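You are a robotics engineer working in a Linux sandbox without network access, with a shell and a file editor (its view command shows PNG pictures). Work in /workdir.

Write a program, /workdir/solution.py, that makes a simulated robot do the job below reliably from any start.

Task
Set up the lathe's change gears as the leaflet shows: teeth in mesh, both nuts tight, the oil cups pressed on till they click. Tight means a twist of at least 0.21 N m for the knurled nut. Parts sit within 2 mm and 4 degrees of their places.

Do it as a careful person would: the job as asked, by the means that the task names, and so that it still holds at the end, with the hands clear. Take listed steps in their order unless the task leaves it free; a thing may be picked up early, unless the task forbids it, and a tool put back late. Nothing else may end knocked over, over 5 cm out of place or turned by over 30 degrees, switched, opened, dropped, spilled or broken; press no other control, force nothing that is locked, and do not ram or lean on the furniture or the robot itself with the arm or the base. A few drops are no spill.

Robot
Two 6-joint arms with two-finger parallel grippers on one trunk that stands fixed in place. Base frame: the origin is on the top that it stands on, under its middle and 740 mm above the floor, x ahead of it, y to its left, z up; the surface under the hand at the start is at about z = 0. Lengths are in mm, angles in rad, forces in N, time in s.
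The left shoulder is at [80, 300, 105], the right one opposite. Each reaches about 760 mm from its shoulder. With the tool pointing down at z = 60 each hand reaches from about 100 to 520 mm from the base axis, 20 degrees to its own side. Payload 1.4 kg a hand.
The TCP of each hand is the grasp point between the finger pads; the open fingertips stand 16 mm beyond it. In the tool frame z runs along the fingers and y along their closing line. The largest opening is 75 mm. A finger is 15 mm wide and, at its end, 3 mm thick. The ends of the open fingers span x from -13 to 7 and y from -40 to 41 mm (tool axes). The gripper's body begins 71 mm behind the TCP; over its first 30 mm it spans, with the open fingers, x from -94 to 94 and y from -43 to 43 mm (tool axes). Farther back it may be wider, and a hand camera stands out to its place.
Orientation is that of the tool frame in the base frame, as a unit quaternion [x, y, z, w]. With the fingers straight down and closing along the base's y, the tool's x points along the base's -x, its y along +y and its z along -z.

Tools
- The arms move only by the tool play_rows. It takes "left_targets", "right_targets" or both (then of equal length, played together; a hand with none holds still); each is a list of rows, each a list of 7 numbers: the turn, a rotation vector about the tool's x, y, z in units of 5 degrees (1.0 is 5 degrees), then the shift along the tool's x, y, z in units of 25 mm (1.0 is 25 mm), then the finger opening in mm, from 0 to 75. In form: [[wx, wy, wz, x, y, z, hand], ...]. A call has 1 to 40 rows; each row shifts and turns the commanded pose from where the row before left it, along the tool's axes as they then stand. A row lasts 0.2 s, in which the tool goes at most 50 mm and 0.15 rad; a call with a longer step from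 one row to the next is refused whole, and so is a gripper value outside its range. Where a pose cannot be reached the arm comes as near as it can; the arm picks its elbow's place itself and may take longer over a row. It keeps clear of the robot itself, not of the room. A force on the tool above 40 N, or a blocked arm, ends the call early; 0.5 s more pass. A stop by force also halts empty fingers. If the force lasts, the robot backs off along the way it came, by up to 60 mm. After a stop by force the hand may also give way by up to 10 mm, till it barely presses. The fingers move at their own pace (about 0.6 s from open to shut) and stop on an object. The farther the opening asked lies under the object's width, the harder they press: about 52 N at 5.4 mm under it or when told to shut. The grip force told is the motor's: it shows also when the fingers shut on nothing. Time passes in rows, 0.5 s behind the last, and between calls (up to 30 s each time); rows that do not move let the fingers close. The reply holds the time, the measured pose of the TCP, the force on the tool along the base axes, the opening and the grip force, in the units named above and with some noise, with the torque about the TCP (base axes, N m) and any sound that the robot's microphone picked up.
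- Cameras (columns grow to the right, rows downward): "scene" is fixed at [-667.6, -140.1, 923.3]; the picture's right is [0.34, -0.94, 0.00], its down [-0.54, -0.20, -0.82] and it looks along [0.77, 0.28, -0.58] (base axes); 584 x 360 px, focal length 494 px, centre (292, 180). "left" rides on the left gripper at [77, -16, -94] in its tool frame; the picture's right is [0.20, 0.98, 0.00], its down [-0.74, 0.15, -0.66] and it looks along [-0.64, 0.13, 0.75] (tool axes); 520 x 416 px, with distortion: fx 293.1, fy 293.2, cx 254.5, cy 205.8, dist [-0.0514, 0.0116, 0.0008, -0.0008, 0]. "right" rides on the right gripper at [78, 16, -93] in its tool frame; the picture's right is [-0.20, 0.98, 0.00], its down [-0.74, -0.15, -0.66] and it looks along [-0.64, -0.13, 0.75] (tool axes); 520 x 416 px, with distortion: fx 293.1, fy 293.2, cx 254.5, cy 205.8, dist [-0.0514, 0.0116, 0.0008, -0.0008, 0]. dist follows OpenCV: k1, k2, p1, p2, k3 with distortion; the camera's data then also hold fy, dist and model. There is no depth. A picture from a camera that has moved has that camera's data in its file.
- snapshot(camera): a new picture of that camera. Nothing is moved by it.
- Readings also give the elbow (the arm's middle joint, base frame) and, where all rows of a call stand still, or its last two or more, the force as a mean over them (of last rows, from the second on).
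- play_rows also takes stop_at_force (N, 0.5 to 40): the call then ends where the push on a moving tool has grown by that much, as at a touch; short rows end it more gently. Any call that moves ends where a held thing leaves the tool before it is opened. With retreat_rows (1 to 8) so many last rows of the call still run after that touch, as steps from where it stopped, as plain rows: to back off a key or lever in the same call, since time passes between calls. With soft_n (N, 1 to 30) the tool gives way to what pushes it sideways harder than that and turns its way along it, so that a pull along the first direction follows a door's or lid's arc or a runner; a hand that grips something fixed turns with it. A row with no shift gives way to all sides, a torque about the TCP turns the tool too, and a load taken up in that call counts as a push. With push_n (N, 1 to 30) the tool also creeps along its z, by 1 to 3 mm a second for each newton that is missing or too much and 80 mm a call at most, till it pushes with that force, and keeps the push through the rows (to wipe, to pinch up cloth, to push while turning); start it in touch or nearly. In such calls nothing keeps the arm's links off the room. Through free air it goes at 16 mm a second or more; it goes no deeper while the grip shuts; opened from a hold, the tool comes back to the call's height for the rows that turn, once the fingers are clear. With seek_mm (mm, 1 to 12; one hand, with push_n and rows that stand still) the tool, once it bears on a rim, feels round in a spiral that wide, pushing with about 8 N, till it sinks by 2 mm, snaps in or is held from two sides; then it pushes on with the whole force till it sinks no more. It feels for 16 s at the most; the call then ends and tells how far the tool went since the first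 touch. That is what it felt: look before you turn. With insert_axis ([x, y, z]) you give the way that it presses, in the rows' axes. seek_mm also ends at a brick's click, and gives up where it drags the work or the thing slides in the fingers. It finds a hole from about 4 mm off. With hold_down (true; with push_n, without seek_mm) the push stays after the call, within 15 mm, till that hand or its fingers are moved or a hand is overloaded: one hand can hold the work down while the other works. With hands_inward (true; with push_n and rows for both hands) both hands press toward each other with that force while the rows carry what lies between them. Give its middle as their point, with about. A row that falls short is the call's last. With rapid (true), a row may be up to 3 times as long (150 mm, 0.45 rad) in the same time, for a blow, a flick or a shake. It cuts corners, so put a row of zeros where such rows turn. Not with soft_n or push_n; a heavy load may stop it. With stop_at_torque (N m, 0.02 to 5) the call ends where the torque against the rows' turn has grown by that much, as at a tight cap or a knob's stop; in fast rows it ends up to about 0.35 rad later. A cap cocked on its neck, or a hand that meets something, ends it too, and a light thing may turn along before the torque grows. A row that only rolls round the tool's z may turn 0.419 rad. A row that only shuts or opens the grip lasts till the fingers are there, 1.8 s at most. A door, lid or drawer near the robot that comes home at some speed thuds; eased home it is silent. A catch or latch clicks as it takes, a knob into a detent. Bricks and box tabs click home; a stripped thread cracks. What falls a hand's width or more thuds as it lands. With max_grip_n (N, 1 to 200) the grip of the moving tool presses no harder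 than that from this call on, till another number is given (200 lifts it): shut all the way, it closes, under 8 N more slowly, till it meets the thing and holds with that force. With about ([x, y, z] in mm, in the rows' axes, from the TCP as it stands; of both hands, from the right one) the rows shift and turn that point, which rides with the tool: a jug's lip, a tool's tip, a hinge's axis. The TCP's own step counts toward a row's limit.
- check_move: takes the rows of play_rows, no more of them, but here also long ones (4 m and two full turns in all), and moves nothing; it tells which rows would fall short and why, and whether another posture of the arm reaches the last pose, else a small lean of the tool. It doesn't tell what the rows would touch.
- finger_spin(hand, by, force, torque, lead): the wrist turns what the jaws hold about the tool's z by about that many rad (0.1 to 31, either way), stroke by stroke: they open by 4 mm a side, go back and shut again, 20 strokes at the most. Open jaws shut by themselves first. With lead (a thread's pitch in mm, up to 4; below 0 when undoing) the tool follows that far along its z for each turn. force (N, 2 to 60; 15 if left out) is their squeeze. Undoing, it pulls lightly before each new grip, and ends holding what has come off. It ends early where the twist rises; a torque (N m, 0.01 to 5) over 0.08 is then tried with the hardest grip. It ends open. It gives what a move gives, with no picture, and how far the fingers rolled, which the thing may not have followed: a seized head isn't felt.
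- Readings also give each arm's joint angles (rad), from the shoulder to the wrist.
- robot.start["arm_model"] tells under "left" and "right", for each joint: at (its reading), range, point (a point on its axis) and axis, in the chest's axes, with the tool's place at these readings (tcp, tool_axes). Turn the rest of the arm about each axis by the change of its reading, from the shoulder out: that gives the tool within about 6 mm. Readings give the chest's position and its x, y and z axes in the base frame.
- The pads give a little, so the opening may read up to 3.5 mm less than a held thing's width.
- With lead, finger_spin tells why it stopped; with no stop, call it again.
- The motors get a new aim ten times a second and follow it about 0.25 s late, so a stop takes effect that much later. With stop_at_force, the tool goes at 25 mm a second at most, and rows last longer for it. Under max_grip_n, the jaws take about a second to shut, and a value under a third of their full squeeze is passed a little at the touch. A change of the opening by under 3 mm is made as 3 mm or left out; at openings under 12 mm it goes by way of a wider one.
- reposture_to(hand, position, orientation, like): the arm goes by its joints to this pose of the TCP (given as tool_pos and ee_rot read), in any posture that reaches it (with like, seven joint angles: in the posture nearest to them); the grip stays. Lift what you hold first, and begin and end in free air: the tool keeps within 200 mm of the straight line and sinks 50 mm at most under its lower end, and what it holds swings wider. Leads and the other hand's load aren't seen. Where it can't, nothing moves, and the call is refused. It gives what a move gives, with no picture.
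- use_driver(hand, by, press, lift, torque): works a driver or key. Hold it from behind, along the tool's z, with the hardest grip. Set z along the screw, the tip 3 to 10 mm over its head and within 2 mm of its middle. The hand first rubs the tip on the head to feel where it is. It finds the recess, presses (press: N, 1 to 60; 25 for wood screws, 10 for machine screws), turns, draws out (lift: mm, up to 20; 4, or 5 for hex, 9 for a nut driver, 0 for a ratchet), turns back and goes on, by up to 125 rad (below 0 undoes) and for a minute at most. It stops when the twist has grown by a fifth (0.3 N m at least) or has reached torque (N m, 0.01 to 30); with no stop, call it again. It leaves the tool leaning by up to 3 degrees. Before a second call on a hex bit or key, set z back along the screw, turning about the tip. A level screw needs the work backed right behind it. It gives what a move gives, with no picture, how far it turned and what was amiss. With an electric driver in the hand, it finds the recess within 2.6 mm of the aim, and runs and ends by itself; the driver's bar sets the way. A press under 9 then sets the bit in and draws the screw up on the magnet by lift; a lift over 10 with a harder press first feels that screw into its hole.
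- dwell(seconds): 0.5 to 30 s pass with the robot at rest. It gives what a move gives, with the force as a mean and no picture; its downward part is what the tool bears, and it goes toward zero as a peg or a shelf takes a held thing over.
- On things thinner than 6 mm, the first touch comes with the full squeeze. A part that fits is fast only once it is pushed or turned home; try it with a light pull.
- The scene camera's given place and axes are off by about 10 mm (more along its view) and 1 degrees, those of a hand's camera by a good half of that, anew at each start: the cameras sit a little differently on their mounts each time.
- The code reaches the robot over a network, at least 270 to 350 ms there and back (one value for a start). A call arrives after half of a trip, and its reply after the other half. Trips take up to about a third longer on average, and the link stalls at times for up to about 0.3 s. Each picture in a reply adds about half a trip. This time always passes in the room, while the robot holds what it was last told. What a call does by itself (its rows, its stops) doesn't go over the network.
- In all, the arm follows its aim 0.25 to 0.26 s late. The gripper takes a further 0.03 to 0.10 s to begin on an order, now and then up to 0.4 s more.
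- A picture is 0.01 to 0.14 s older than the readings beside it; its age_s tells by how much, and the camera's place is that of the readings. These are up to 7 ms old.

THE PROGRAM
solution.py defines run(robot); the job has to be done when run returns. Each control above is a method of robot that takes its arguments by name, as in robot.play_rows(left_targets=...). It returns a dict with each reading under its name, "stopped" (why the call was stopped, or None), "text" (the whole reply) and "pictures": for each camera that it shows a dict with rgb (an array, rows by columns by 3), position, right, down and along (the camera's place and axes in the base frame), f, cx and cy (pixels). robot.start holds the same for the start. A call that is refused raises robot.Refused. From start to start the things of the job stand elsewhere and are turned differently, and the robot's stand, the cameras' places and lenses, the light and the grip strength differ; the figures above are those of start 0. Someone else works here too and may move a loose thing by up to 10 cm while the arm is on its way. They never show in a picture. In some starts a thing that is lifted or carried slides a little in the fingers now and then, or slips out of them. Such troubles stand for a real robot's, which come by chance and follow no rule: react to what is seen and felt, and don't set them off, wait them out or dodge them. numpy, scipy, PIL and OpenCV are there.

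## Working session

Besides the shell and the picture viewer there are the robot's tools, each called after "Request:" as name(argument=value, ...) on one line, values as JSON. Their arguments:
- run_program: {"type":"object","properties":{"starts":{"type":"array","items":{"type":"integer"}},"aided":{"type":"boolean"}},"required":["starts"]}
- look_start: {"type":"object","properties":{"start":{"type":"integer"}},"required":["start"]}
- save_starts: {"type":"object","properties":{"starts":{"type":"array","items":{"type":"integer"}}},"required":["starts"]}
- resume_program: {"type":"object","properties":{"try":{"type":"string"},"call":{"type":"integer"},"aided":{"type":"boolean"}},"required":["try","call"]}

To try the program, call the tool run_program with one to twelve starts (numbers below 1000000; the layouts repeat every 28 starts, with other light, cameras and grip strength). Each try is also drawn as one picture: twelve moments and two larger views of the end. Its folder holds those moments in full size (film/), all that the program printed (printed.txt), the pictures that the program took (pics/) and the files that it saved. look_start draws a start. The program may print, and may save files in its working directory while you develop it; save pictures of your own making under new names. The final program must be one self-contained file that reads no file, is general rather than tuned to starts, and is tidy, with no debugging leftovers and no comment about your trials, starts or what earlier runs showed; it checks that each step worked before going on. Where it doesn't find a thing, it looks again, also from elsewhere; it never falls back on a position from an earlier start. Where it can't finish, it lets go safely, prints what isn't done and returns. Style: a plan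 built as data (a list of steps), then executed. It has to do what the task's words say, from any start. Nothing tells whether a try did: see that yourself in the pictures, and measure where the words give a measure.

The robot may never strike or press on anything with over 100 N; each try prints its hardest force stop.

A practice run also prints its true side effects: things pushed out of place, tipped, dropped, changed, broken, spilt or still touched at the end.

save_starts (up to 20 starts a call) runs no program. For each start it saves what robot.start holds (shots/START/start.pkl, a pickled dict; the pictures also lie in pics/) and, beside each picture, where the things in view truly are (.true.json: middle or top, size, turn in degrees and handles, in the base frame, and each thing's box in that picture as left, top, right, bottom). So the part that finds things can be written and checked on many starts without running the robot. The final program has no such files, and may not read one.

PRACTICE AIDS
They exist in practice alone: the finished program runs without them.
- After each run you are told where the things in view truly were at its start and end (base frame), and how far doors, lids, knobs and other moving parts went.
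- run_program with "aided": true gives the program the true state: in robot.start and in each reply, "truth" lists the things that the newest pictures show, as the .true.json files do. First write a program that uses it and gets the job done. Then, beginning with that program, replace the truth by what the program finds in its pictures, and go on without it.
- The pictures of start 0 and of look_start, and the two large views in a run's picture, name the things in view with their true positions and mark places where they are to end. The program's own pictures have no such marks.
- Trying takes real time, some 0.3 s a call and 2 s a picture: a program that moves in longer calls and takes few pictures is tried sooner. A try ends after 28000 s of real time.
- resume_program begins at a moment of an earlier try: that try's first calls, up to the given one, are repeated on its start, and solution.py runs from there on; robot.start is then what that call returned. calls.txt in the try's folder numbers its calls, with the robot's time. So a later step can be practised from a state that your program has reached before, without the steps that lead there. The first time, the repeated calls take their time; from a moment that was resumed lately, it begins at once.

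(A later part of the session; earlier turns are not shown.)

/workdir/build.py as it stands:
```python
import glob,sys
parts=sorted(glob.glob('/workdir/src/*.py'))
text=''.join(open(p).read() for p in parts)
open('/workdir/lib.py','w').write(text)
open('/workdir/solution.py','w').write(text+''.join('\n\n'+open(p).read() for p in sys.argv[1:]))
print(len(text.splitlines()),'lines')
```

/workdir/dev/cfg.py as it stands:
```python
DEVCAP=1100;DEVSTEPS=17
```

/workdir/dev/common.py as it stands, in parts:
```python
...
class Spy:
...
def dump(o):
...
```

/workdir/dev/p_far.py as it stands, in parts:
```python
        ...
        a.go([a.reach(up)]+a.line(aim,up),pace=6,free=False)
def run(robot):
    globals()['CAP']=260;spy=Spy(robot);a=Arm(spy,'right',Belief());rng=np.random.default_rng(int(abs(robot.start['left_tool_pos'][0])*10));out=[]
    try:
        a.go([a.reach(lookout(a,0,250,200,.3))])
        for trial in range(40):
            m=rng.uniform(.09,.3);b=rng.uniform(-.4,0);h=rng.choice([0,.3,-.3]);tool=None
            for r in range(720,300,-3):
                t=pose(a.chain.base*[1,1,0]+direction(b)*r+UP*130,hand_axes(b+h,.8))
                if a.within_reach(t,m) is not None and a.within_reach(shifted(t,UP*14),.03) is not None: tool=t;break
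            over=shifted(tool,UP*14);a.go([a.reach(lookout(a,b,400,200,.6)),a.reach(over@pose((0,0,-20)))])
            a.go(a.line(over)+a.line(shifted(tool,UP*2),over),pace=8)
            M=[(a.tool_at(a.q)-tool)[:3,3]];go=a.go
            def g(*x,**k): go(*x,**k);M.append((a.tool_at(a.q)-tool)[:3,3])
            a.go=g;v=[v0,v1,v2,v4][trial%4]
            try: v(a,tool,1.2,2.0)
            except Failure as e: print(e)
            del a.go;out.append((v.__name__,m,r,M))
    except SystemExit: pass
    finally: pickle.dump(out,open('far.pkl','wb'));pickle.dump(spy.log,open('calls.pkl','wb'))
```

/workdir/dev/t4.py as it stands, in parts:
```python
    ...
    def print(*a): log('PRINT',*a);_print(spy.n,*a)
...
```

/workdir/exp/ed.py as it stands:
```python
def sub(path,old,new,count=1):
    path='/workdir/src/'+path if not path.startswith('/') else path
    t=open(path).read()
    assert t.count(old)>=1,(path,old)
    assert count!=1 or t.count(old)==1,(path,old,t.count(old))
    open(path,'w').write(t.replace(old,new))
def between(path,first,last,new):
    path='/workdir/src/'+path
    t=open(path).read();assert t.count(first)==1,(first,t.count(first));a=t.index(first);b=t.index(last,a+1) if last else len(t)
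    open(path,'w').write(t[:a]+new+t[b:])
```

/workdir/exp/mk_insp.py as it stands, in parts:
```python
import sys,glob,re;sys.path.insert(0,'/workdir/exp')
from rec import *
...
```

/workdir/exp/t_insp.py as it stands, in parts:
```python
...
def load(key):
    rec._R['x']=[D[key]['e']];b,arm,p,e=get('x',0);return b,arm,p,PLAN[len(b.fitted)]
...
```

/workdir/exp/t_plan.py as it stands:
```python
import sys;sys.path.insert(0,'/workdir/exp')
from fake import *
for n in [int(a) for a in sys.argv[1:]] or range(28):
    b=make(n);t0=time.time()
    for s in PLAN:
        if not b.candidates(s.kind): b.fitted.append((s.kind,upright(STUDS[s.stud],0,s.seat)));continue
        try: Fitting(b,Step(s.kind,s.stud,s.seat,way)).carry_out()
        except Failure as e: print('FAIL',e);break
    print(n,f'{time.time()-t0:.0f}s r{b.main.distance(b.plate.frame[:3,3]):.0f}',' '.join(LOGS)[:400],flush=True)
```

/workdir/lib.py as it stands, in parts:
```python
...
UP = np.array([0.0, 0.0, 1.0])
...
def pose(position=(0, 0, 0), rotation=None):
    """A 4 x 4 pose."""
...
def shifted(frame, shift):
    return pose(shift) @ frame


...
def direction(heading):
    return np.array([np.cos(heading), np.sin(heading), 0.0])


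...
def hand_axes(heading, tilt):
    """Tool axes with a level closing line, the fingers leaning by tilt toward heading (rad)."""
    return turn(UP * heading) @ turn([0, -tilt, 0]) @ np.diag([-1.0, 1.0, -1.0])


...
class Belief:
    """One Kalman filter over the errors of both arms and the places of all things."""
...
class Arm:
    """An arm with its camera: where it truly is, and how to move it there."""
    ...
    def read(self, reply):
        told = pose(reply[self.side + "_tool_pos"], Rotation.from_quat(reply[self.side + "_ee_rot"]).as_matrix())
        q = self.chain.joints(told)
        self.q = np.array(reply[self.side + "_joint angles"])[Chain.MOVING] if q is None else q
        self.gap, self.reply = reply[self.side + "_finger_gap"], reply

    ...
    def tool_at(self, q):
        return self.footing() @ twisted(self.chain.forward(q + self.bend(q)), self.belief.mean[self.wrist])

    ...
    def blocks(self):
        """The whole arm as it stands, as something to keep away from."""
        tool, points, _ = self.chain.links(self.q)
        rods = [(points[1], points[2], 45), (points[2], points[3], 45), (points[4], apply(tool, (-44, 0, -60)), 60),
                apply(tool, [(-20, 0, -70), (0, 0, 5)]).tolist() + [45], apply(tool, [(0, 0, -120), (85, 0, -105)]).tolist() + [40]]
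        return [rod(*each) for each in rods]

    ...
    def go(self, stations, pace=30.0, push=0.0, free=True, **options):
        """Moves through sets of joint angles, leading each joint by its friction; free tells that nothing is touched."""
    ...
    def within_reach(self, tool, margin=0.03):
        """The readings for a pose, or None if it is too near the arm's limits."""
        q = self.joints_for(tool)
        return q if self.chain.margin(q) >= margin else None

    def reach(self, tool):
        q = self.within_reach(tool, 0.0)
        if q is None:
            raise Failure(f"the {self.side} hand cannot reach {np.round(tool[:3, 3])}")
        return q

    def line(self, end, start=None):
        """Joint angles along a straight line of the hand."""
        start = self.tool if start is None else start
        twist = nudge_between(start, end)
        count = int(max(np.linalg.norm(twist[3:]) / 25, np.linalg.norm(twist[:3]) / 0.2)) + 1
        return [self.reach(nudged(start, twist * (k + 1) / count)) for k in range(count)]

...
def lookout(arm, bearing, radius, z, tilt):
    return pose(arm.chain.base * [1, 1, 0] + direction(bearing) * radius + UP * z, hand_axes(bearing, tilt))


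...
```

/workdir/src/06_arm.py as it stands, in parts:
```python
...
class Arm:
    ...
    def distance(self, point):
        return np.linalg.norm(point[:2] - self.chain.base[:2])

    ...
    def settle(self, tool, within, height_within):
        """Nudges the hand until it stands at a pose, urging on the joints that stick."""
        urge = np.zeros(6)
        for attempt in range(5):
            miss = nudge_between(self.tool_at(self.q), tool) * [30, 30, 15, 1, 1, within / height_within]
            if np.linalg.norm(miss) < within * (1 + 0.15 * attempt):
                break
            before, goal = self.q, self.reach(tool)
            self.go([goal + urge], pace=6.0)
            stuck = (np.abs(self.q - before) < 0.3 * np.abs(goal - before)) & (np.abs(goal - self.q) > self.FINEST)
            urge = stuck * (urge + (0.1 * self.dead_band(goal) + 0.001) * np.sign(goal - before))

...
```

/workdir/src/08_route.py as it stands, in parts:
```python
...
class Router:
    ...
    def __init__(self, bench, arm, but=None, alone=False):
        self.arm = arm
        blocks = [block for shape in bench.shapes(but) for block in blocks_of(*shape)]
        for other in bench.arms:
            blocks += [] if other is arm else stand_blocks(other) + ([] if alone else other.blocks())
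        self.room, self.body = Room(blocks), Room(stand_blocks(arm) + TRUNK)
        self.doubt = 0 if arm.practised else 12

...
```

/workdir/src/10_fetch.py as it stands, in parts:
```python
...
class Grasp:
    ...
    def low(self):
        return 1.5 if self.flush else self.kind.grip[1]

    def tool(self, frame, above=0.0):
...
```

Request:
run_program(starts=[23,1,2,3])

```text
start 23: the program crashed; ended at 5 s after 2 calls; force stops 1, the hardest at 44 N; side effects: none; picture: runs/050_start23/film.png
truly, at the start (base frame, mm): gear plate middle [355.0, 168.0, 53.0], turned -138.0 degrees; flanged bushing middle [266.0, 212.0, 26.0], turned -137.0 degrees; flanged bushing middle [562.0, 242.0, 26.0], turned 73.0 degrees; flanged bushing middle [452.0, 368.0, 26.0], turned 150.0 degrees; small steel gear middle [714.0, 338.0, 12.0], turned 41.0 degrees; large iron gear middle [147.0, 78.0, 14.0], turned 150.0 degrees; small brass gear middle [604.0, 317.0, 12.0], turned 109.0 degrees; large fiber gear middle [408.0, 505.0, 12.0], turned -40.0 degrees; spacer middle [109.0, -119.0, 12.0], turned 88.0 degrees; spacer middle [340.0, -119.0, 12.0], turned -72.0 degrees; tie bar middle [479.0, 115.0, 19.0], turned -135.0 degrees; thick washer middle [390.0, 27.0, 17.0], turned -130.0 degrees; thick washer middle [347.0, -11.0, 17.0], turned -140.0 degrees; knurled nut middle [474.0, 311.0, 7.0], turned 148.0 degrees; knurled nut middle [251.0, -123.0, 7.0], turned 89.0 degrees; oil cup middle [253.0, 286.0, 9.0], turned 70.0 degrees
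truly, at the end (base frame, mm): gear plate middle [355.0, 168.0, 53.0], turned -138.0 degrees; flanged bushing middle [266.0, 212.0, 26.0], turned -137.0 degrees; flanged bushing middle [562.0, 242.0, 26.0], turned 73.0 degrees; flanged bushing middle [452.0, 368.0, 26.0], turned 150.0 degrees; small steel gear middle [714.0, 338.0, 12.0], turned 41.0 degrees; large iron gear middle [147.0, 78.0, 14.0], turned 150.0 degrees; small brass gear middle [604.0, 317.0, 12.0], turned 109.0 degrees; large fiber gear middle [408.0, 505.0, 12.0], turned -40.0 degrees; spacer middle [109.0, -119.0, 12.0], turned 88.0 degrees; spacer middle [340.0, -119.0, 12.0], turned -72.0 degrees; tie bar middle [479.0, 115.0, 19.0], turned -135.0 degrees; thick washer middle [390.0, 27.0, 17.0], turned -130.0 degrees; thick washer middle [347.0, -11.0, 17.0], turned -140.0 degrees; knurled nut middle [474.0, 311.0, 7.0], turned 148.0 degrees; knurled nut middle [251.0, -123.0, 7.0], turned 89.0 degrees; oil cup middle [253.0, 286.0, 9.0], turned 70.0 degrees
Traceback (most recent call last):
  File "solution.py", line 2565, in run
    over=shifted(tool,UP*14);a.go([a.reach(lookout(a,b,400,200,.6)),a.reach(over@pose((0,0,-20)))])
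                             ~~~~^^^^^^^^^^^^^^^^^^^^^^^^^^^^^^^^^^^^^^^^^^^^^^^^^^^^^^^^^^^^^^^^^^
  File "solution.py", line 1021, in go
    self.play(aims + [stations[-1] + beyond], **options)
    ~~~~~~~~~^^^^^^^^^^^^^^^^^^^^^^^^^^^^^^^^^^^^^^^^^^^
  File "solution.py", line 990, in play
    raise Stopped(self.reply["stopped"])
<run_path>.Stopped: stopped in row 10 (right hand): the force on the tool passed its limit at 44 N (the readings are from after the stop); the commanded pose is now the measured one

start 1: the program crashed; ended at 4 s after 2 calls; force stops 1, the hardest at 43 N; side effects: none; picture: runs/050_start1/film.png
truly, at the start (base frame, mm): gear plate middle [373.0, 145.0, 53.0], turned -136.0 degrees; flanged bushing middle [698.0, 240.0, 26.0], turned 18.0 degrees; flanged bushing middle [488.0, 394.0, 26.0], turned 90.0 degrees; flanged bushing middle [332.0, 235.0, 26.0], turned -139.0 degrees; small steel gear middle [380.0, 431.0, 12.0], turned -176.0 degrees; large iron gear middle [218.0, 14.0, 14.0], turned -133.0 degrees; small brass gear middle [524.0, 455.0, 12.0], turned -97.0 degrees; large fiber gear middle [576.0, 257.0, 12.0], turned 66.0 degrees; spacer middle [160.0, -152.0, 12.0], turned -51.0 degrees; spacer middle [268.0, -72.0, 12.0], turned 105.0 degrees; tie bar middle [479.0, 115.0, 19.0], turned -135.0 degrees; knurled nut middle [268.0, 287.0, 7.0], turned -116.0 degrees; knurled nut middle [116.0, 201.0, 7.0], turned 177.0 degrees; oil cup middle [433.0, 311.0, 9.0], turned 85.0 degrees; oil cup middle [280.0, 176.0, 9.0], turned -20.0 degrees; oil cup middle [185.0, 191.0, 9.0], turned -174.0 degrees
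truly, at the end (base frame, mm): gear plate middle [373.0, 145.0, 53.0], turned -136.0 degrees; flanged bushing middle [698.0, 240.0, 26.0], turned 18.0 degrees; flanged bushing middle [488.0, 394.0, 26.0], turned 90.0 degrees; flanged bushing middle [332.0, 235.0, 26.0], turned -139.0 degrees; small steel gear middle [380.0, 431.0, 12.0], turned -176.0 degrees; large iron gear middle [218.0, 14.0, 14.0], turned -133.0 degrees; small brass gear middle [524.0, 455.0, 12.0], turned -97.0 degrees; large fiber gear middle [576.0, 257.0, 12.0], turned 66.0 degrees; spacer middle [160.0, -152.0, 12.0], turned -51.0 degrees; spacer middle [268.0, -72.0, 12.0], turned 105.0 degrees; tie bar middle [479.0, 115.0, 19.0], turned -135.0 degrees; knurled nut middle [268.0, 287.0, 7.0], turned -116.0 degrees; knurled nut middle [116.0, 201.0, 7.0], turned 177.0 degrees; oil cup middle [433.0, 311.0, 9.0], turned 85.0 degrees; oil cup middle [280.0, 176.0, 9.0], turned -20.0 degrees; oil cup middle [185.0, 191.0, 9.0], turned -174.0 degrees
Traceback (most recent call last):
  File "solution.py", line 2565, in run
    over=shifted(tool,UP*14);a.go([a.reach(lookout(a,b,400,200,.6)),a.reach(over@pose((0,0,-20)))])
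                             ~~~~^^^^^^^^^^^^^^^^^^^^^^^^^^^^^^^^^^^^^^^^^^^^^^^^^^^^^^^^^^^^^^^^^^
  File "solution.py", line 1021, in go
    self.play(aims + [stations[-1] + beyond], **options)
    ~~~~~~~~~^^^^^^^^^^^^^^^^^^^^^^^^^^^^^^^^^^^^^^^^^^^
  File "solution.py", line 990, in play
    raise Stopped(self.reply["stopped"])
<run_path>.Stopped: stopped in row 9 (right hand): the force on the tool passed its limit at 43 N (the readings are from after the stop); the commanded pose is now the measured one

start 2: the program crashed; ended at 5 s after 2 calls; force stops 1, the hardest at 45 N; side effects: none; picture: runs/050_start2/film.png
truly, at the start (base frame, mm): gear plate middle [367.0, 154.0, 53.0], turned -134.0 degrees; flanged bushing middle [471.0, 516.0, 26.0], turned -13.0 degrees; flanged bushing middle [480.0, 260.0, 26.0], turned 147.0 degrees; flanged bushing middle [569.0, 478.0, 26.0], turned 61.0 degrees; small steel gear middle [296.0, 256.0, 12.0], turned 48.0 degrees; large iron gear middle [240.0, -159.0, 14.0], turned -139.0 degrees; small brass gear middle [615.0, 286.0, 12.0], turned -64.0 degrees; large fiber gear middle [321.0, 390.0, 12.0], turned 47.0 degrees; spacer middle [107.0, -43.0, 12.0], turned -177.0 degrees; spacer middle [363.0, -128.0, 12.0], turned 144.0 degrees; tie bar middle [479.0, 115.0, 19.0], turned -135.0 degrees; thick washer middle [391.0, 26.0, 17.0], turned -135.0 degrees; thick washer middle [351.0, -14.0, 17.0], turned -138.0 degrees; knurled nut middle [180.0, 155.0, 7.0], turned 137.0 degrees; knurled nut middle [264.0, 34.0, 7.0], turned -81.0 degrees; oil cup middle [369.0, 562.0, 9.0], turned -34.0 degrees
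truly, at the end (base frame, mm): gear plate middle [367.0, 154.0, 53.0], turned -134.0 degrees; flanged bushing middle [471.0, 516.0, 26.0], turned -13.0 degrees; flanged bushing middle [480.0, 260.0, 26.0], turned 147.0 degrees; flanged bushing middle [569.0, 478.0, 26.0], turned 61.0 degrees; small steel gear middle [296.0, 256.0, 12.0], turned 48.0 degrees; large iron gear middle [240.0, -159.0, 14.0], turned -139.0 degrees; small brass gear middle [615.0, 286.0, 12.0], turned -64.0 degrees; large fiber gear middle [321.0, 390.0, 12.0], turned 47.0 degrees; spacer middle [107.0, -43.0, 12.0], turned -177.0 degrees; spacer middle [363.0, -128.0, 12.0], turned 144.0 degrees; tie bar middle [479.0, 115.0, 19.0], turned -135.0 degrees; thick washer middle [391.0, 26.0, 17.0], turned -135.0 degrees; thick washer middle [351.0, -14.0, 17.0], turned -138.0 degrees; knurled nut middle [180.0, 155.0, 7.0], turned 137.0 degrees; knurled nut middle [264.0, 34.0, 7.0], turned -81.0 degrees; oil cup middle [369.0, 562.0, 9.0], turned -34.0 degrees
Traceback (most recent call last):
  File "solution.py", line 2565, in run
    over=shifted(tool,UP*14);a.go([a.reach(lookout(a,b,400,200,.6)),a.reach(over@pose((0,0,-20)))])
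                             ~~~~^^^^^^^^^^^^^^^^^^^^^^^^^^^^^^^^^^^^^^^^^^^^^^^^^^^^^^^^^^^^^^^^^^
  File "solution.py", line 1021, in go
    self.play(aims + [stations[-1] + beyond], **options)
    ~~~~~~~~~^^^^^^^^^^^^^^^^^^^^^^^^^^^^^^^^^^^^^^^^^^^
  File "solution.py", line 990, in play
    raise Stopped(self.reply["stopped"])
<run_path>.Stopped: stopped in row 10 (right hand): the force on the tool passed its limit at 45 N (the readings are from after the stop); the commanded pose is now the measured one

start 3: the program crashed; ended at 4 s after 2 calls; force stops 1, the hardest at 45 N; side effects: none; picture: runs/050_start3/film.png
truly, at the start (base frame, mm): gear plate middle [380.0, 175.0, 53.0], turned -135.0 degrees; flanged bushing middle [378.0, 408.0, 26.0], turned 42.0 degrees; flanged bushing middle [526.0, 417.0, 26.0], turned -130.0 degrees; flanged bushing middle [298.0, 230.0, 26.0], turned 29.0 degrees; small steel gear middle [624.0, 449.0, 12.0], turned -45.0 degrees; large iron gear middle [182.0, 25.0, 14.0], turned -112.0 degrees; small brass gear middle [517.0, 257.0, 12.0], turned -55.0 degrees; large fiber gear middle [665.0, 320.0, 12.0], turned 64.0 degrees; spacer middle [262.0, -33.0, 12.0], turned 14.0 degrees; spacer middle [226.0, -189.0, 12.0], turned 4.0 degrees; tie bar middle [475.0, 115.0, 19.0], turned -137.0 degrees; thick washer middle [391.0, 26.0, 17.0], turned -135.0 degrees; thick washer middle [351.0, -14.0, 17.0], turned -135.0 degrees; knurled nut middle [222.0, 281.0, 7.0], turned 67.0 degrees; knurled nut middle [231.0, -83.0, 7.0], turned 156.0 degrees; oil cup middle [490.0, 538.0, 9.0], turned 161.0 degrees
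truly, at the end (base frame, mm): gear plate middle [380.0, 175.0, 53.0], turned -135.0 degrees; flanged bushing middle [378.0, 408.0, 26.0], turned 42.0 degrees; flanged bushing middle [526.0, 417.0, 26.0], turned -130.0 degrees; flanged bushing middle [298.0, 230.0, 26.0], turned 29.0 degrees; small steel gear middle [624.0, 449.0, 12.0], turned -45.0 degrees; large iron gear middle [182.0, 25.0, 14.0], turned -112.0 degrees; small brass gear middle [517.0, 257.0, 12.0], turned -55.0 degrees; large fiber gear middle [665.0, 320.0, 12.0], turned 64.0 degrees; spacer middle [262.0, -33.0, 12.0], turned 14.0 degrees; spacer middle [226.0, -189.0, 12.0], turned 4.0 degrees; tie bar middle [475.0, 115.0, 19.0], turned -137.0 degrees; thick washer middle [391.0, 26.0, 17.0], turned -135.0 degrees; thick washer middle [351.0, -14.0, 17.0], turned -135.0 degrees; knurled nut middle [222.0, 281.0, 7.0], turned 67.0 degrees; knurled nut middle [231.0, -83.0, 7.0], turned 156.0 degrees; oil cup middle [490.0, 538.0, 9.0], turned 161.0 degrees
Traceback (most recent call last):
  File "solution.py", line 2565, in run
    over=shifted(tool,UP*14);a.go([a.reach(lookout(a,b,400,200,.6)),a.reach(over@pose((0,0,-20)))])
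                             ~~~~^^^^^^^^^^^^^^^^^^^^^^^^^^^^^^^^^^^^^^^^^^^^^^^^^^^^^^^^^^^^^^^^^^
  File "solution.py", line 1021, in go
    self.play(aims + [stations[-1] + beyond], **options)
    ~~~~~~~~~^^^^^^^^^^^^^^^^^^^^^^^^^^^^^^^^^^^^^^^^^^^
  File "solution.py", line 990, in play
    raise Stopped(self.reply["stopped"])
<run_path>.Stopped: stopped in row 10 (right hand): the force on the tool passed its limit at 45 N (the readings are from after the stop); the commanded pose is now the measured one
```

View /workdir/runs/050_start23/film.png

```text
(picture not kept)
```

```bash
cd /workdir && python - <<'EOF'
import pickle
for s in (23,1,2,3):
    C=pickle.load(open(f'runs/050_start{s}/calls.pkl','rb'));r=C[-1][2];print(s,r['right_tool_pos'],r['right_wrist_force'],r['right_elbow'])
EOF
```

```text
23 [394.3, -317.6, 209.5] [2.0, 0.8, 4.1] [128.0, -306.9, 365.1]
1 [387.8, -327.1, 208.9] [0.9, 1.7, 5.1] [114.9, -306.9, 367.0]
2 [402.2, -310.7, 204.8] [3.2, 0.3, 1.6] [141.1, -305.1, 362.1]
3 [393.9, -322.4, 210.4] [2.1, 0.4, 3.4] [118.0, -306.9, 366.0]
```

```bash
cd /workdir && python - <<'EOF'
import sys;sys.path.insert(0,'/workdir/exp')
from ed import *
sub('08_route.py','''        self.room, self.body =''','''        if bench.rack is not None:      # the wall behind the leaflet
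            blocks.append((bench.rack @ pose((0, 400, 400)), (2000, 100, 400, 0)))
        self.room, self.body =''')
sub('/workdir/dev/p_far.py',"'right'","'left'")
sub('/workdir/dev/p_far.py',"rng.uniform(-.4,0)","rng.uniform(.35,.7)")
sub('/workdir/dev/p_far.py',"UP*130","UP*140")
EOF
python build.py dev/common.py dev/p_far.py
```

```text
2475 lines
```

Request:
run_program(starts=[23,1,2])

```text
start 23: the program ran to its end; ended at 387 s after 168 calls; force stops 0; side effects: none; picture: runs/051_start23/film.png
truly, at the start (base frame, mm): gear plate middle [355.0, 168.0, 53.0], turned -138.0 degrees; flanged bushing middle [266.0, 212.0, 26.0], turned -137.0 degrees; flanged bushing middle [562.0, 242.0, 26.0], turned 73.0 degrees; flanged bushing middle [452.0, 368.0, 26.0], turned 150.0 degrees; small steel gear middle [714.0, 338.0, 12.0], turned 41.0 degrees; large iron gear middle [147.0, 78.0, 14.0], turned 150.0 degrees; small brass gear middle [604.0, 317.0, 12.0], turned 109.0 degrees; large fiber gear middle [408.0, 505.0, 12.0], turned -40.0 degrees; spacer middle [109.0, -119.0, 12.0], turned 88.0 degrees; spacer middle [340.0, -119.0, 12.0], turned -72.0 degrees; tie bar middle [479.0, 115.0, 19.0], turned -135.0 degrees; thick washer middle [390.0, 27.0, 17.0], turned -130.0 degrees; thick washer middle [347.0, -11.0, 17.0], turned -140.0 degrees; knurled nut middle [474.0, 311.0, 7.0], turned 148.0 degrees; knurled nut middle [251.0, -123.0, 7.0], turned 89.0 degrees; oil cup middle [253.0, 286.0, 9.0], turned 70.0 degrees
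truly, at the end (base frame, mm): gear plate middle [355.0, 168.0, 53.0], turned -138.0 degrees; flanged bushing middle [266.0, 212.0, 26.0], turned -137.0 degrees; flanged bushing middle [562.0, 242.0, 26.0], turned 73.0 degrees; flanged bushing middle [452.0, 368.0, 26.0], turned 150.0 degrees; small steel gear middle [714.0, 338.0, 12.0], turned 41.0 degrees; large iron gear middle [147.0, 78.0, 14.0], turned 150.0 degrees; small brass gear middle [604.0, 317.0, 12.0], turned 109.0 degrees; large fiber gear middle [408.0, 505.0, 12.0], turned -40.0 degrees; spacer middle [109.0, -119.0, 12.0], turned 88.0 degrees; spacer middle [340.0, -119.0, 12.0], turned -72.0 degrees; tie bar middle [479.0, 115.0, 19.0], turned -135.0 degrees; thick washer middle [390.0, 27.0, 17.0], turned -130.0 degrees; thick washer middle [347.0, -11.0, 17.0], turned -140.0 degrees; knurled nut middle [474.0, 311.0, 7.0], turned 148.0 degrees; knurled nut middle [251.0, -123.0, 7.0], turned 89.0 degrees; oil cup middle [253.0, 286.0, 9.0], turned 70.0 degrees
the left hand cannot reach [562. 637. 165.]
the left hand cannot reach [591. 587. 162.]

start 1: the program ran to its end; ended at 390 s after 173 calls; force stops 0; side effects: none; picture: runs/051_start1/film.png
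truly, at the start (base frame, mm): gear plate middle [373.0, 145.0, 53.0], turned -136.0 degrees; flanged bushing middle [698.0, 240.0, 26.0], turned 18.0 degrees; flanged bushing middle [488.0, 394.0, 26.0], turned 90.0 degrees; flanged bushing middle [332.0, 235.0, 26.0], turned -139.0 degrees; small steel gear middle [380.0, 431.0, 12.0], turned -176.0 degrees; large iron gear middle [218.0, 14.0, 14.0], turned -133.0 degrees; small brass gear middle [524.0, 455.0, 12.0], turned -97.0 degrees; large fiber gear middle [576.0, 257.0, 12.0], turned 66.0 degrees; spacer middle [160.0, -152.0, 12.0], turned -51.0 degrees; spacer middle [268.0, -72.0, 12.0], turned 105.0 degrees; tie bar middle [479.0, 115.0, 19.0], turned -135.0 degrees; knurled nut middle [268.0, 287.0, 7.0], turned -116.0 degrees; knurled nut middle [116.0, 201.0, 7.0], turned 177.0 degrees; oil cup middle [433.0, 311.0, 9.0], turned 85.0 degrees; oil cup middle [280.0, 176.0, 9.0], turned -20.0 degrees; oil cup middle [185.0, 191.0, 9.0], turned -174.0 degrees
truly, at the end (base frame, mm): gear plate middle [373.0, 145.0, 53.0], turned -136.0 degrees; flanged bushing middle [698.0, 240.0, 26.0], turned 18.0 degrees; flanged bushing middle [488.0, 394.0, 26.0], turned 90.0 degrees; flanged bushing middle [332.0, 235.0, 26.0], turned -139.0 degrees; small steel gear middle [380.0, 431.0, 12.0], turned -176.0 degrees; small brass gear middle [524.0, 455.0, 12.0], turned -97.0 degrees; large fiber gear middle [576.0, 257.0, 12.0], turned 66.0 degrees; spacer middle [160.0, -152.0, 12.0], turned -51.0 degrees; tie bar middle [479.0, 115.0, 19.0], turned -135.0 degrees; knurled nut middle [268.0, 287.0, 7.0], turned -116.0 degrees; knurled nut middle [116.0, 201.0, 7.0], turned 177.0 degrees; oil cup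 middle [433.0, 311.0, 9.0], turned 85.0 degrees; oil cup middle [280.0, 176.0, 9.0], turned -20.0 degrees; oil cup middle [185.0, 191.0, 9.0], turned -174.0 degrees; gear grease tin middle [269.0, -410.0, 43.0], turned -135.0 degrees; leaflet middle [573.0, -63.0, 133.0], turned -142.0 degrees
the left hand cannot reach [546. 658. 163.]

start 2: the program ran to its end; ended at 359 s after 161 calls; force stops 0; side effects: none; picture: runs/051_start2/film.png
truly, at the start (base frame, mm): gear plate middle [367.0, 154.0, 53.0], turned -134.0 degrees; flanged bushing middle [471.0, 516.0, 26.0], turned -13.0 degrees; flanged bushing middle [480.0, 260.0, 26.0], turned 147.0 degrees; flanged bushing middle [569.0, 478.0, 26.0], turned 61.0 degrees; small steel gear middle [296.0, 256.0, 12.0], turned 48.0 degrees; large iron gear middle [240.0, -159.0, 14.0], turned -139.0 degrees; small brass gear middle [615.0, 286.0, 12.0], turned -64.0 degrees; large fiber gear middle [321.0, 390.0, 12.0], turned 47.0 degrees; spacer middle [107.0, -43.0, 12.0], turned -177.0 degrees; spacer middle [363.0, -128.0, 12.0], turned 144.0 degrees; tie bar middle [479.0, 115.0, 19.0], turned -135.0 degrees; thick washer middle [391.0, 26.0, 17.0], turned -135.0 degrees; thick washer middle [351.0, -14.0, 17.0], turned -138.0 degrees; knurled nut middle [180.0, 155.0, 7.0], turned 137.0 degrees; knurled nut middle [264.0, 34.0, 7.0], turned -81.0 degrees; oil cup middle [369.0, 562.0, 9.0], turned -34.0 degrees
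truly, at the end (base frame, mm): gear plate middle [367.0, 154.0, 53.0], turned -134.0 degrees; flanged bushing middle [471.0, 516.0, 26.0], turned -13.0 degrees; flanged bushing middle [480.0, 260.0, 26.0], turned 147.0 degrees; flanged bushing middle [569.0, 478.0, 26.0], turned 61.0 degrees; small steel gear middle [296.0, 256.0, 12.0], turned 48.0 degrees; large iron gear middle [240.0, -159.0, 14.0], turned -139.0 degrees; small brass gear middle [615.0, 286.0, 12.0], turned -64.0 degrees; large fiber gear middle [321.0, 390.0, 12.0], turned 47.0 degrees; spacer middle [107.0, -43.0, 12.0], turned -177.0 degrees; spacer middle [363.0, -128.0, 12.0], turned 144.0 degrees; tie bar middle [479.0, 115.0, 19.0], turned -135.0 degrees; thick washer middle [391.0, 26.0, 17.0], turned -135.0 degrees; thick washer middle [351.0, -14.0, 17.0], turned -138.0 degrees; knurled nut middle [180.0, 155.0, 7.0], turned 137.0 degrees; knurled nut middle [264.0, 34.0, 7.0], turned -81.0 degrees; oil cup middle [369.0, 562.0, 9.0], turned -34.0 degrees
```

```bash
cd /workdir && cat > exp/t_far.py <<'EOF'
import pickle,sys,glob,numpy as np
np.set_printoptions(suppress=True,precision=1,linewidth=200)
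O=[x for f in glob.glob(f'runs/{sys.argv[1]}_*/far.pkl') for x in pickle.load(open(f,'rb'))]
for lo,hi in((0,.18),(.18,.4)):
  F=np.array([M[0] for v,m,r,M in O if lo<m<hi]);print('margin',lo,hi,'first: z',F[:,2].mean().round(1),F[:,2].std().round(1),'lat',np.hypot(*F[:,:2].T).mean().round(1))
  for name in sorted({x[0] for x in O}):
    X=[M for v,m,r,M in O if v==name and lo<m<hi];L=np.array([M[-1] for M in X])
    print(' ',name,len(X),'calls',np.mean([len(M)-1 for M in X]).round(1),'|z|',np.sort(np.abs(L[:,2]))[-4:],'lat',np.sort(np.hypot(*L[:,:2].T))[-3:],'worst on way',max(abs(x[2]) for M in X for x in M[1:]).round(1))
for v,m,r,M in O:
    if v=='v0' and len(M)>3: print(round(m,2),r,np.array(M)[:,2])
EOF
python exp/t_far.py 051
```

```text
margin 0 0.18 first: z -0.5 4.2 lat 1.8
  v0 11 calls 3.0 |z| [ 7.6  7.6 10.8 11.7] lat [2.8 3.6 4.7] worst on way 15.5
  v1 13 calls 3.2 |z| [2.  2.3 2.9 3.7] lat [1.2 1.4 1.5] worst on way 9.6
  v2 12 calls 3.5 |z| [ 4.   5.4  7.6 12.8] lat [3.1 3.8 4.6] worst on way 12.8
  v4 14 calls 1.9 |z| [ 2.7  3.9  6.8 11. ] lat [1.1 1.2 3.7] worst on way 11.9
margin 0.18 0.4 first: z 2.1 2.9 lat 1.4
  v0 19 calls 1.4 |z| [1.6 1.9 2.1 5.2] lat [1.1 1.1 1.7] worst on way 9.7
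  v1 17 calls 1.6 |z| [1.2 1.3 1.4 2.3] lat [1.1 1.4 1.5] worst on way 8.5
  v2 18 calls 1.7 |z| [1.6 2.1 2.1 2.5] lat [1.4 1.4 1.8] worst on way 5.6
  v4 16 calls 1.9 |z| [1.5 1.6 2.  2.2] lat [1.  1.2 1.3] worst on way 6.3
0.1 612 [-2.6 -3.6 -1.8 -2. ]
0.26 570 [ 4.9 -1.  -2.1 -1.9]
0.1 606 [-0.9 -5.   2.9  4.3 -9.4  7.6]
0.27 567 [ 2.8  5.7  2.5 -2.1  9.7 -5.2]
0.17 603 [ -9.9   5.1  -6.2   6.7 -12.   11.7]
0.14 600 [-7.2  2.3 -2.7  4.   3.7  0.6]
0.1 612 [-10.2  -4.8  -3.8   3.8  -5.9   7.6]
0.1 606 [ -2.6  -3.1   5.1  -7.6  15.5 -10.8]
```

```bash
cd /workdir && python - <<'EOF'
t=open('dev/p_far.py').read()
t=t[:t.index('def run(robot)')]+'''def run(robot):
    globals()['CAP']=300;spy=Spy(robot);a=Arm(spy,'left',Belief());rng=np.random.default_rng(int(abs(robot.start['left_tool_pos'][0])*10));out=[]
    try:
        a.go([a.reach(lookout(a,0,250,200,.3))])
        for trial in range(70):
            b=rng.uniform(-.1,.7);h=rng.choice([0,.3,-.3,.6]);r=rng.uniform(220,440)
            tool=pose(a.chain.base*[1,1,0]+direction(b)*r+UP*130,hand_axes(b+h,.22))
            over=shifted(tool,UP*14)
            if a.within_reach(over@pose((0,0,-20))) is None: continue
            a.go([a.reach(over@pose((0,0,-20)))])
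            a.go(a.line(over)+a.line(shifted(tool,UP*2),over),pace=8)
            M=[(a.tool_at(a.q)-tool)[:3,3]];go=a.go
            def g(*x,**k): go(*x,**k);M.append((a.tool_at(a.q)-tool)[:3,3])
            a.go=g;v=[v0,v1][trial%2]
            try: v(a,tool,.9,2.5)
            except Failure as e: print(e)
            del a.go;out.append((v.__name__,.1 if r>330 else .3,r,M))
    except SystemExit: pass
    finally: pickle.dump(out,open('far.pkl','wb'))
'''
open('dev/p_mid.py','w').write(t)
EOF
python build.py dev/common.py dev/p_mid.py
```

```text
2475 lines
```

Request:
run_program(starts=[23,1])

```text
start 23: the program ran to its end; ended at 392 s after 207 calls; force stops 0; side effects: none; picture: runs/052_start23/film.png
truly, at the start (base frame, mm): gear plate middle [355.0, 168.0, 53.0], turned -138.0 degrees; flanged bushing middle [266.0, 212.0, 26.0], turned -137.0 degrees; flanged bushing middle [562.0, 242.0, 26.0], turned 73.0 degrees; flanged bushing middle [452.0, 368.0, 26.0], turned 150.0 degrees; small steel gear middle [714.0, 338.0, 12.0], turned 41.0 degrees; large iron gear middle [147.0, 78.0, 14.0], turned 150.0 degrees; small brass gear middle [604.0, 317.0, 12.0], turned 109.0 degrees; large fiber gear middle [408.0, 505.0, 12.0], turned -40.0 degrees; spacer middle [109.0, -119.0, 12.0], turned 88.0 degrees; spacer middle [340.0, -119.0, 12.0], turned -72.0 degrees; tie bar middle [479.0, 115.0, 19.0], turned -135.0 degrees; thick washer middle [390.0, 27.0, 17.0], turned -130.0 degrees; thick washer middle [347.0, -11.0, 17.0], turned -140.0 degrees; knurled nut middle [474.0, 311.0, 7.0], turned 148.0 degrees; knurled nut middle [251.0, -123.0, 7.0], turned 89.0 degrees; oil cup middle [253.0, 286.0, 9.0], turned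 70.0 degrees
truly, at the end (base frame, mm): gear plate middle [355.0, 168.0, 53.0], turned -138.0 degrees; flanged bushing middle [266.0, 212.0, 26.0], turned -137.0 degrees; flanged bushing middle [562.0, 242.0, 26.0], turned 73.0 degrees; flanged bushing middle [452.0, 368.0, 26.0], turned 150.0 degrees; small steel gear middle [714.0, 338.0, 12.0], turned 41.0 degrees; large iron gear middle [147.0, 78.0, 14.0], turned 150.0 degrees; small brass gear middle [604.0, 317.0, 12.0], turned 109.0 degrees; large fiber gear middle [408.0, 505.0, 12.0], turned -40.0 degrees; spacer middle [109.0, -119.0, 12.0], turned 88.0 degrees; spacer middle [340.0, -119.0, 12.0], turned -72.0 degrees; tie bar middle [479.0, 115.0, 19.0], turned -135.0 degrees; thick washer middle [390.0, 27.0, 17.0], turned -130.0 degrees; thick washer middle [347.0, -11.0, 17.0], turned -140.0 degrees; knurled nut middle [474.0, 311.0, 7.0], turned 148.0 degrees; knurled nut middle [251.0, -123.0, 7.0], turned 89.0 degrees; oil cup middle [253.0, 286.0, 9.0], turned 70.0 degrees

start 1: the program ran to its end; ended at 388 s after 208 calls; force stops 0; side effects: none; picture: runs/052_start1/film.png
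truly, at the start (base frame, mm): gear plate middle [373.0, 145.0, 53.0], turned -136.0 degrees; flanged bushing middle [698.0, 240.0, 26.0], turned 18.0 degrees; flanged bushing middle [488.0, 394.0, 26.0], turned 90.0 degrees; flanged bushing middle [332.0, 235.0, 26.0], turned -139.0 degrees; small steel gear middle [380.0, 431.0, 12.0], turned -176.0 degrees; large iron gear middle [218.0, 14.0, 14.0], turned -133.0 degrees; small brass gear middle [524.0, 455.0, 12.0], turned -97.0 degrees; large fiber gear middle [576.0, 257.0, 12.0], turned 66.0 degrees; spacer middle [160.0, -152.0, 12.0], turned -51.0 degrees; spacer middle [268.0, -72.0, 12.0], turned 105.0 degrees; tie bar middle [479.0, 115.0, 19.0], turned -135.0 degrees; knurled nut middle [268.0, 287.0, 7.0], turned -116.0 degrees; knurled nut middle [116.0, 201.0, 7.0], turned 177.0 degrees; oil cup middle [433.0, 311.0, 9.0], turned 85.0 degrees; oil cup middle [280.0, 176.0, 9.0], turned -20.0 degrees; oil cup middle [185.0, 191.0, 9.0], turned -174.0 degrees
truly, at the end (base frame, mm): gear plate middle [373.0, 145.0, 53.0], turned -136.0 degrees; flanged bushing middle [698.0, 240.0, 26.0], turned 18.0 degrees; flanged bushing middle [488.0, 394.0, 26.0], turned 90.0 degrees; flanged bushing middle [332.0, 235.0, 26.0], turned -139.0 degrees; small steel gear middle [380.0, 431.0, 12.0], turned -176.0 degrees; large iron gear middle [218.0, 14.0, 14.0], turned -133.0 degrees; small brass gear middle [524.0, 455.0, 12.0], turned -97.0 degrees; large fiber gear middle [576.0, 257.0, 12.0], turned 66.0 degrees; spacer middle [160.0, -152.0, 12.0], turned -51.0 degrees; tie bar middle [479.0, 115.0, 19.0], turned -135.0 degrees; thick washer middle [391.0, 26.0, 17.0], turned -135.0 degrees; thick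 washer middle [350.0, -11.0, 17.0], turned -127.0 degrees; knurled nut middle [268.0, 287.0, 7.0], turned -116.0 degrees; knurled nut middle [116.0, 201.0, 7.0], turned 177.0 degrees; oil cup middle [433.0, 311.0, 9.0], turned 85.0 degrees; oil cup middle [185.0, 191.0, 9.0], turned -174.0 degrees
```

```bash
cd /workdir && python exp/t_far.py 052 | head -6
```

```text
margin 0 0.18 first: z 1.1 0.9 lat 0.9
  v0 35 calls 0.8 |z| [1.7 1.7 2.  2. ] lat [0.8 0.9 0.9] worst on way 2.2
  v1 34 calls 1.2 |z| [1.5 1.6 1.6 1.8] lat [1.1 1.4 2.1] worst on way 2.2
margin 0.18 0.4 first: z 2.6 0.8 lat 0.8
  v0 34 calls 1.0 |z| [1.5 1.8 1.8 2. ] lat [0.9 1.  1. ] worst on way 1.6
  v1 33 calls 1.1 |z| [1.3 1.3 1.7 1.8] lat [0.9 0.9 1.1] worst on way 1.7
```

```bash
cd /workdir && python - <<'EOF'
import sys;sys.path.insert(0,'/workdir/exp')
from ed import *
sub('06_arm.py','''        urge = np.zeros(6)
''','''        urge, near = np.zeros(6), self.distance(tool[:3, 3]) < 520     # farther out, a short move says too little of the command
''')
sub('06_arm.py','''self.go([goal + urge], pace=6.0)''','''self.go([goal + urge], pace=6.0, free=near)''')
sub('10_fetch.py','''        return 1.5 if self.flush else self.kind.grip[1]
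''','''        """The height of the fingertips over the part's underside; fingers that lean far keep farther off a gear's teeth."""
        return 1.5 if self.flush else self.kind.grip[1] + 4 * max(abs(self.tilt) - 0.45, 0) * bool(self.kind.teeth)
''')
EOF
python build.py && cd exp && (OMP_NUM_THREADS=1 python t_plan.py $(seq 0 13) > /tmp/p0.txt 2>&1 & OMP_NUM_THREADS=1 python t_plan.py $(seq 14 27) > /tmp/p1.txt 2>&1; wait; cat /tmp/p0.txt /tmp/p1.txt | cut -c1-170)
```

```text
2476 lines
0 8s r338 stee:t0.47r552 spac:Ht0.7r340 STAND(-0.70/0.70) fibe:t0.35r544 oil :t0.35r546
1 7s r349 bush:t0.8r641 STAND(-0.80/0.80) fibe:t0.35r518 knur:t-0.05r114 oil :t0.47r252
2 7s r340 bush:t0.47r539 iron:Ht0.22r228 STAND(-0.22/0.22) spac:t0.47r524 bras:t0.47r555
3 7s r344 stee:t0.6r583 STAND(-0.60/0.60) spac:Ht0.22r200 STAND(-0.22/0.22) fibe:t0.6r605 STAND(-0.60/0.60)
4 8s r271 spac:Ht0.47r206 STAND(-0.47/0.47) bras:t0.35r523
5 6s r344 bush:t0.47r542 bush:t0.6r595 STAND(-0.60/0.60) fibe:t0.7r632 STAND(-0.70/0.70)
6 7s r350 bush:t0.35r521 spac:Ht0.6r330 STAND(-0.60/0.60) fibe:t0.8r650 STAND(-0.80/0.80)
7 6s r344 bush:t0.47r546 fibe:t0.6r584 STAND(-0.60/0.60)
8 6s r349 bush:t0.47r567 stee:t0.35r538 spac:Ht0.22r280 STAND(-0.22/0.22)
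9 5s r360 spac:t0.35r538 wash:t0.35r527 knur:t0.6r594 STAND(-0.60/0.60)
10 7s r331 bush:t0.6r596 STAND(-0.60/0.60) stee:t0.35r519 spac:Ht0.22r218 STAND(-0.22/0.22) knur:t-0.05s14r377
11 10s r250 spac:Ht0.22r190 STAND(-0.22/0.22) spac:t0.6r495 STAND(-0.60/0.60) fibe:t0.35r538 oil :t-0.05r113
12 6s r319 bush:t0.6r576 STAND(-0.60/0.60) bush:t-0.05r118 fibe:t0.8r644 STAND(-0.80/0.80) oil :t0.35r530
13 7s r326 bush:t-0.05r402 bush:Ht0.22r150 STAND(-0.22/0.22) iron:t0.35r510
14 5s r337 fibe:t0.7r621 STAND(-0.70/0.70) oil :t0.47r569
15 9s r339 bush:t0.47r542 spac:Ht0.22r241 STAND(-0.22/0.22) fibe:t0.6r579 STAND(-0.60/0.60) knur:t-0.5r95 STAND(0.50/-0.50) oil :t0.35r516
16 13s r327 iron:Ht0.22r174 STAND(-0.22/0.22) iron:t0.1r342 spac:Ht0.6r220 STAND(-0.60/0.60) wash:t0.35r473 knur:t0.47r274 oil :t0.1r213
17 13s r265 bush:t0.35r521 iron:Ht0.22r242 STAND(-0.22/0.22) iron:t-0.05r420 spac:t0.6r240 STAND(-0.60/0.60)
18 7s r333 bras:t0.7r624 STAND(-0.70/0.70) fibe:t0.47r551 knur:t-0.5r94 STAND(0.50/-0.50)
19 5s r355 stee:t0.7r628 STAND(-0.70/0.70) iron:t0.35r519 fibe:t0.35r515
20 5s r201 spac:t0.1r279 bras:t0.47r578 brasarc1.6 fibe:t0.35r536
21 7s r342 bush:t0.35r500 bush:t0.47r536 stee:t0.47r546 fibe:t0.87r665 STAND(-0.87/0.87) oil :t0.1r123
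22 7s r333 stee:t0.87r642 STAND(-0.87/0.87) iron:Ht0.22r268 STAND(-0.22/0.22) bras:t0.6r594 STAND(-0.60/0.60) fibe:t0.35r538
23 7s r323 bush:t0.35r505 stee:t0.8r655 STAND(-0.80/0.80) bras:t0.35r544 knur:Ht0.22r261 STAND(-0.22/0.22)
24 7s r309 bush:t0.35r501 iron:Ht0.22r221 STAND(-0.22/0.22) fibe:t0.6r585 STAND(-0.60/0.60)
25 5s r330 fibe:t0.35r541 knur:t0.35r522
26 7s r328 bush:t0.35r510 fibe:t0.8r644 STAND(-0.80/0.80) knur:Ht0.22r226 STAND(-0.22/0.22) oil :t-0.2r101 STAND(0.20/-0.20)
27 5s r343 bush:t0.7r619 STAND(-0.70/0.70) oil :t0.47r566
```

```bash
cd /workdir && cp -r src bak/src_053 && python build.py dev/common.py dev/t4.py dev/cfg.py && rm -rf runs/050_* runs/052_* && df -h /workdir | tail -1
```

```text
2476 lines
/dev/vda        252G   13G   69G  16% /
```

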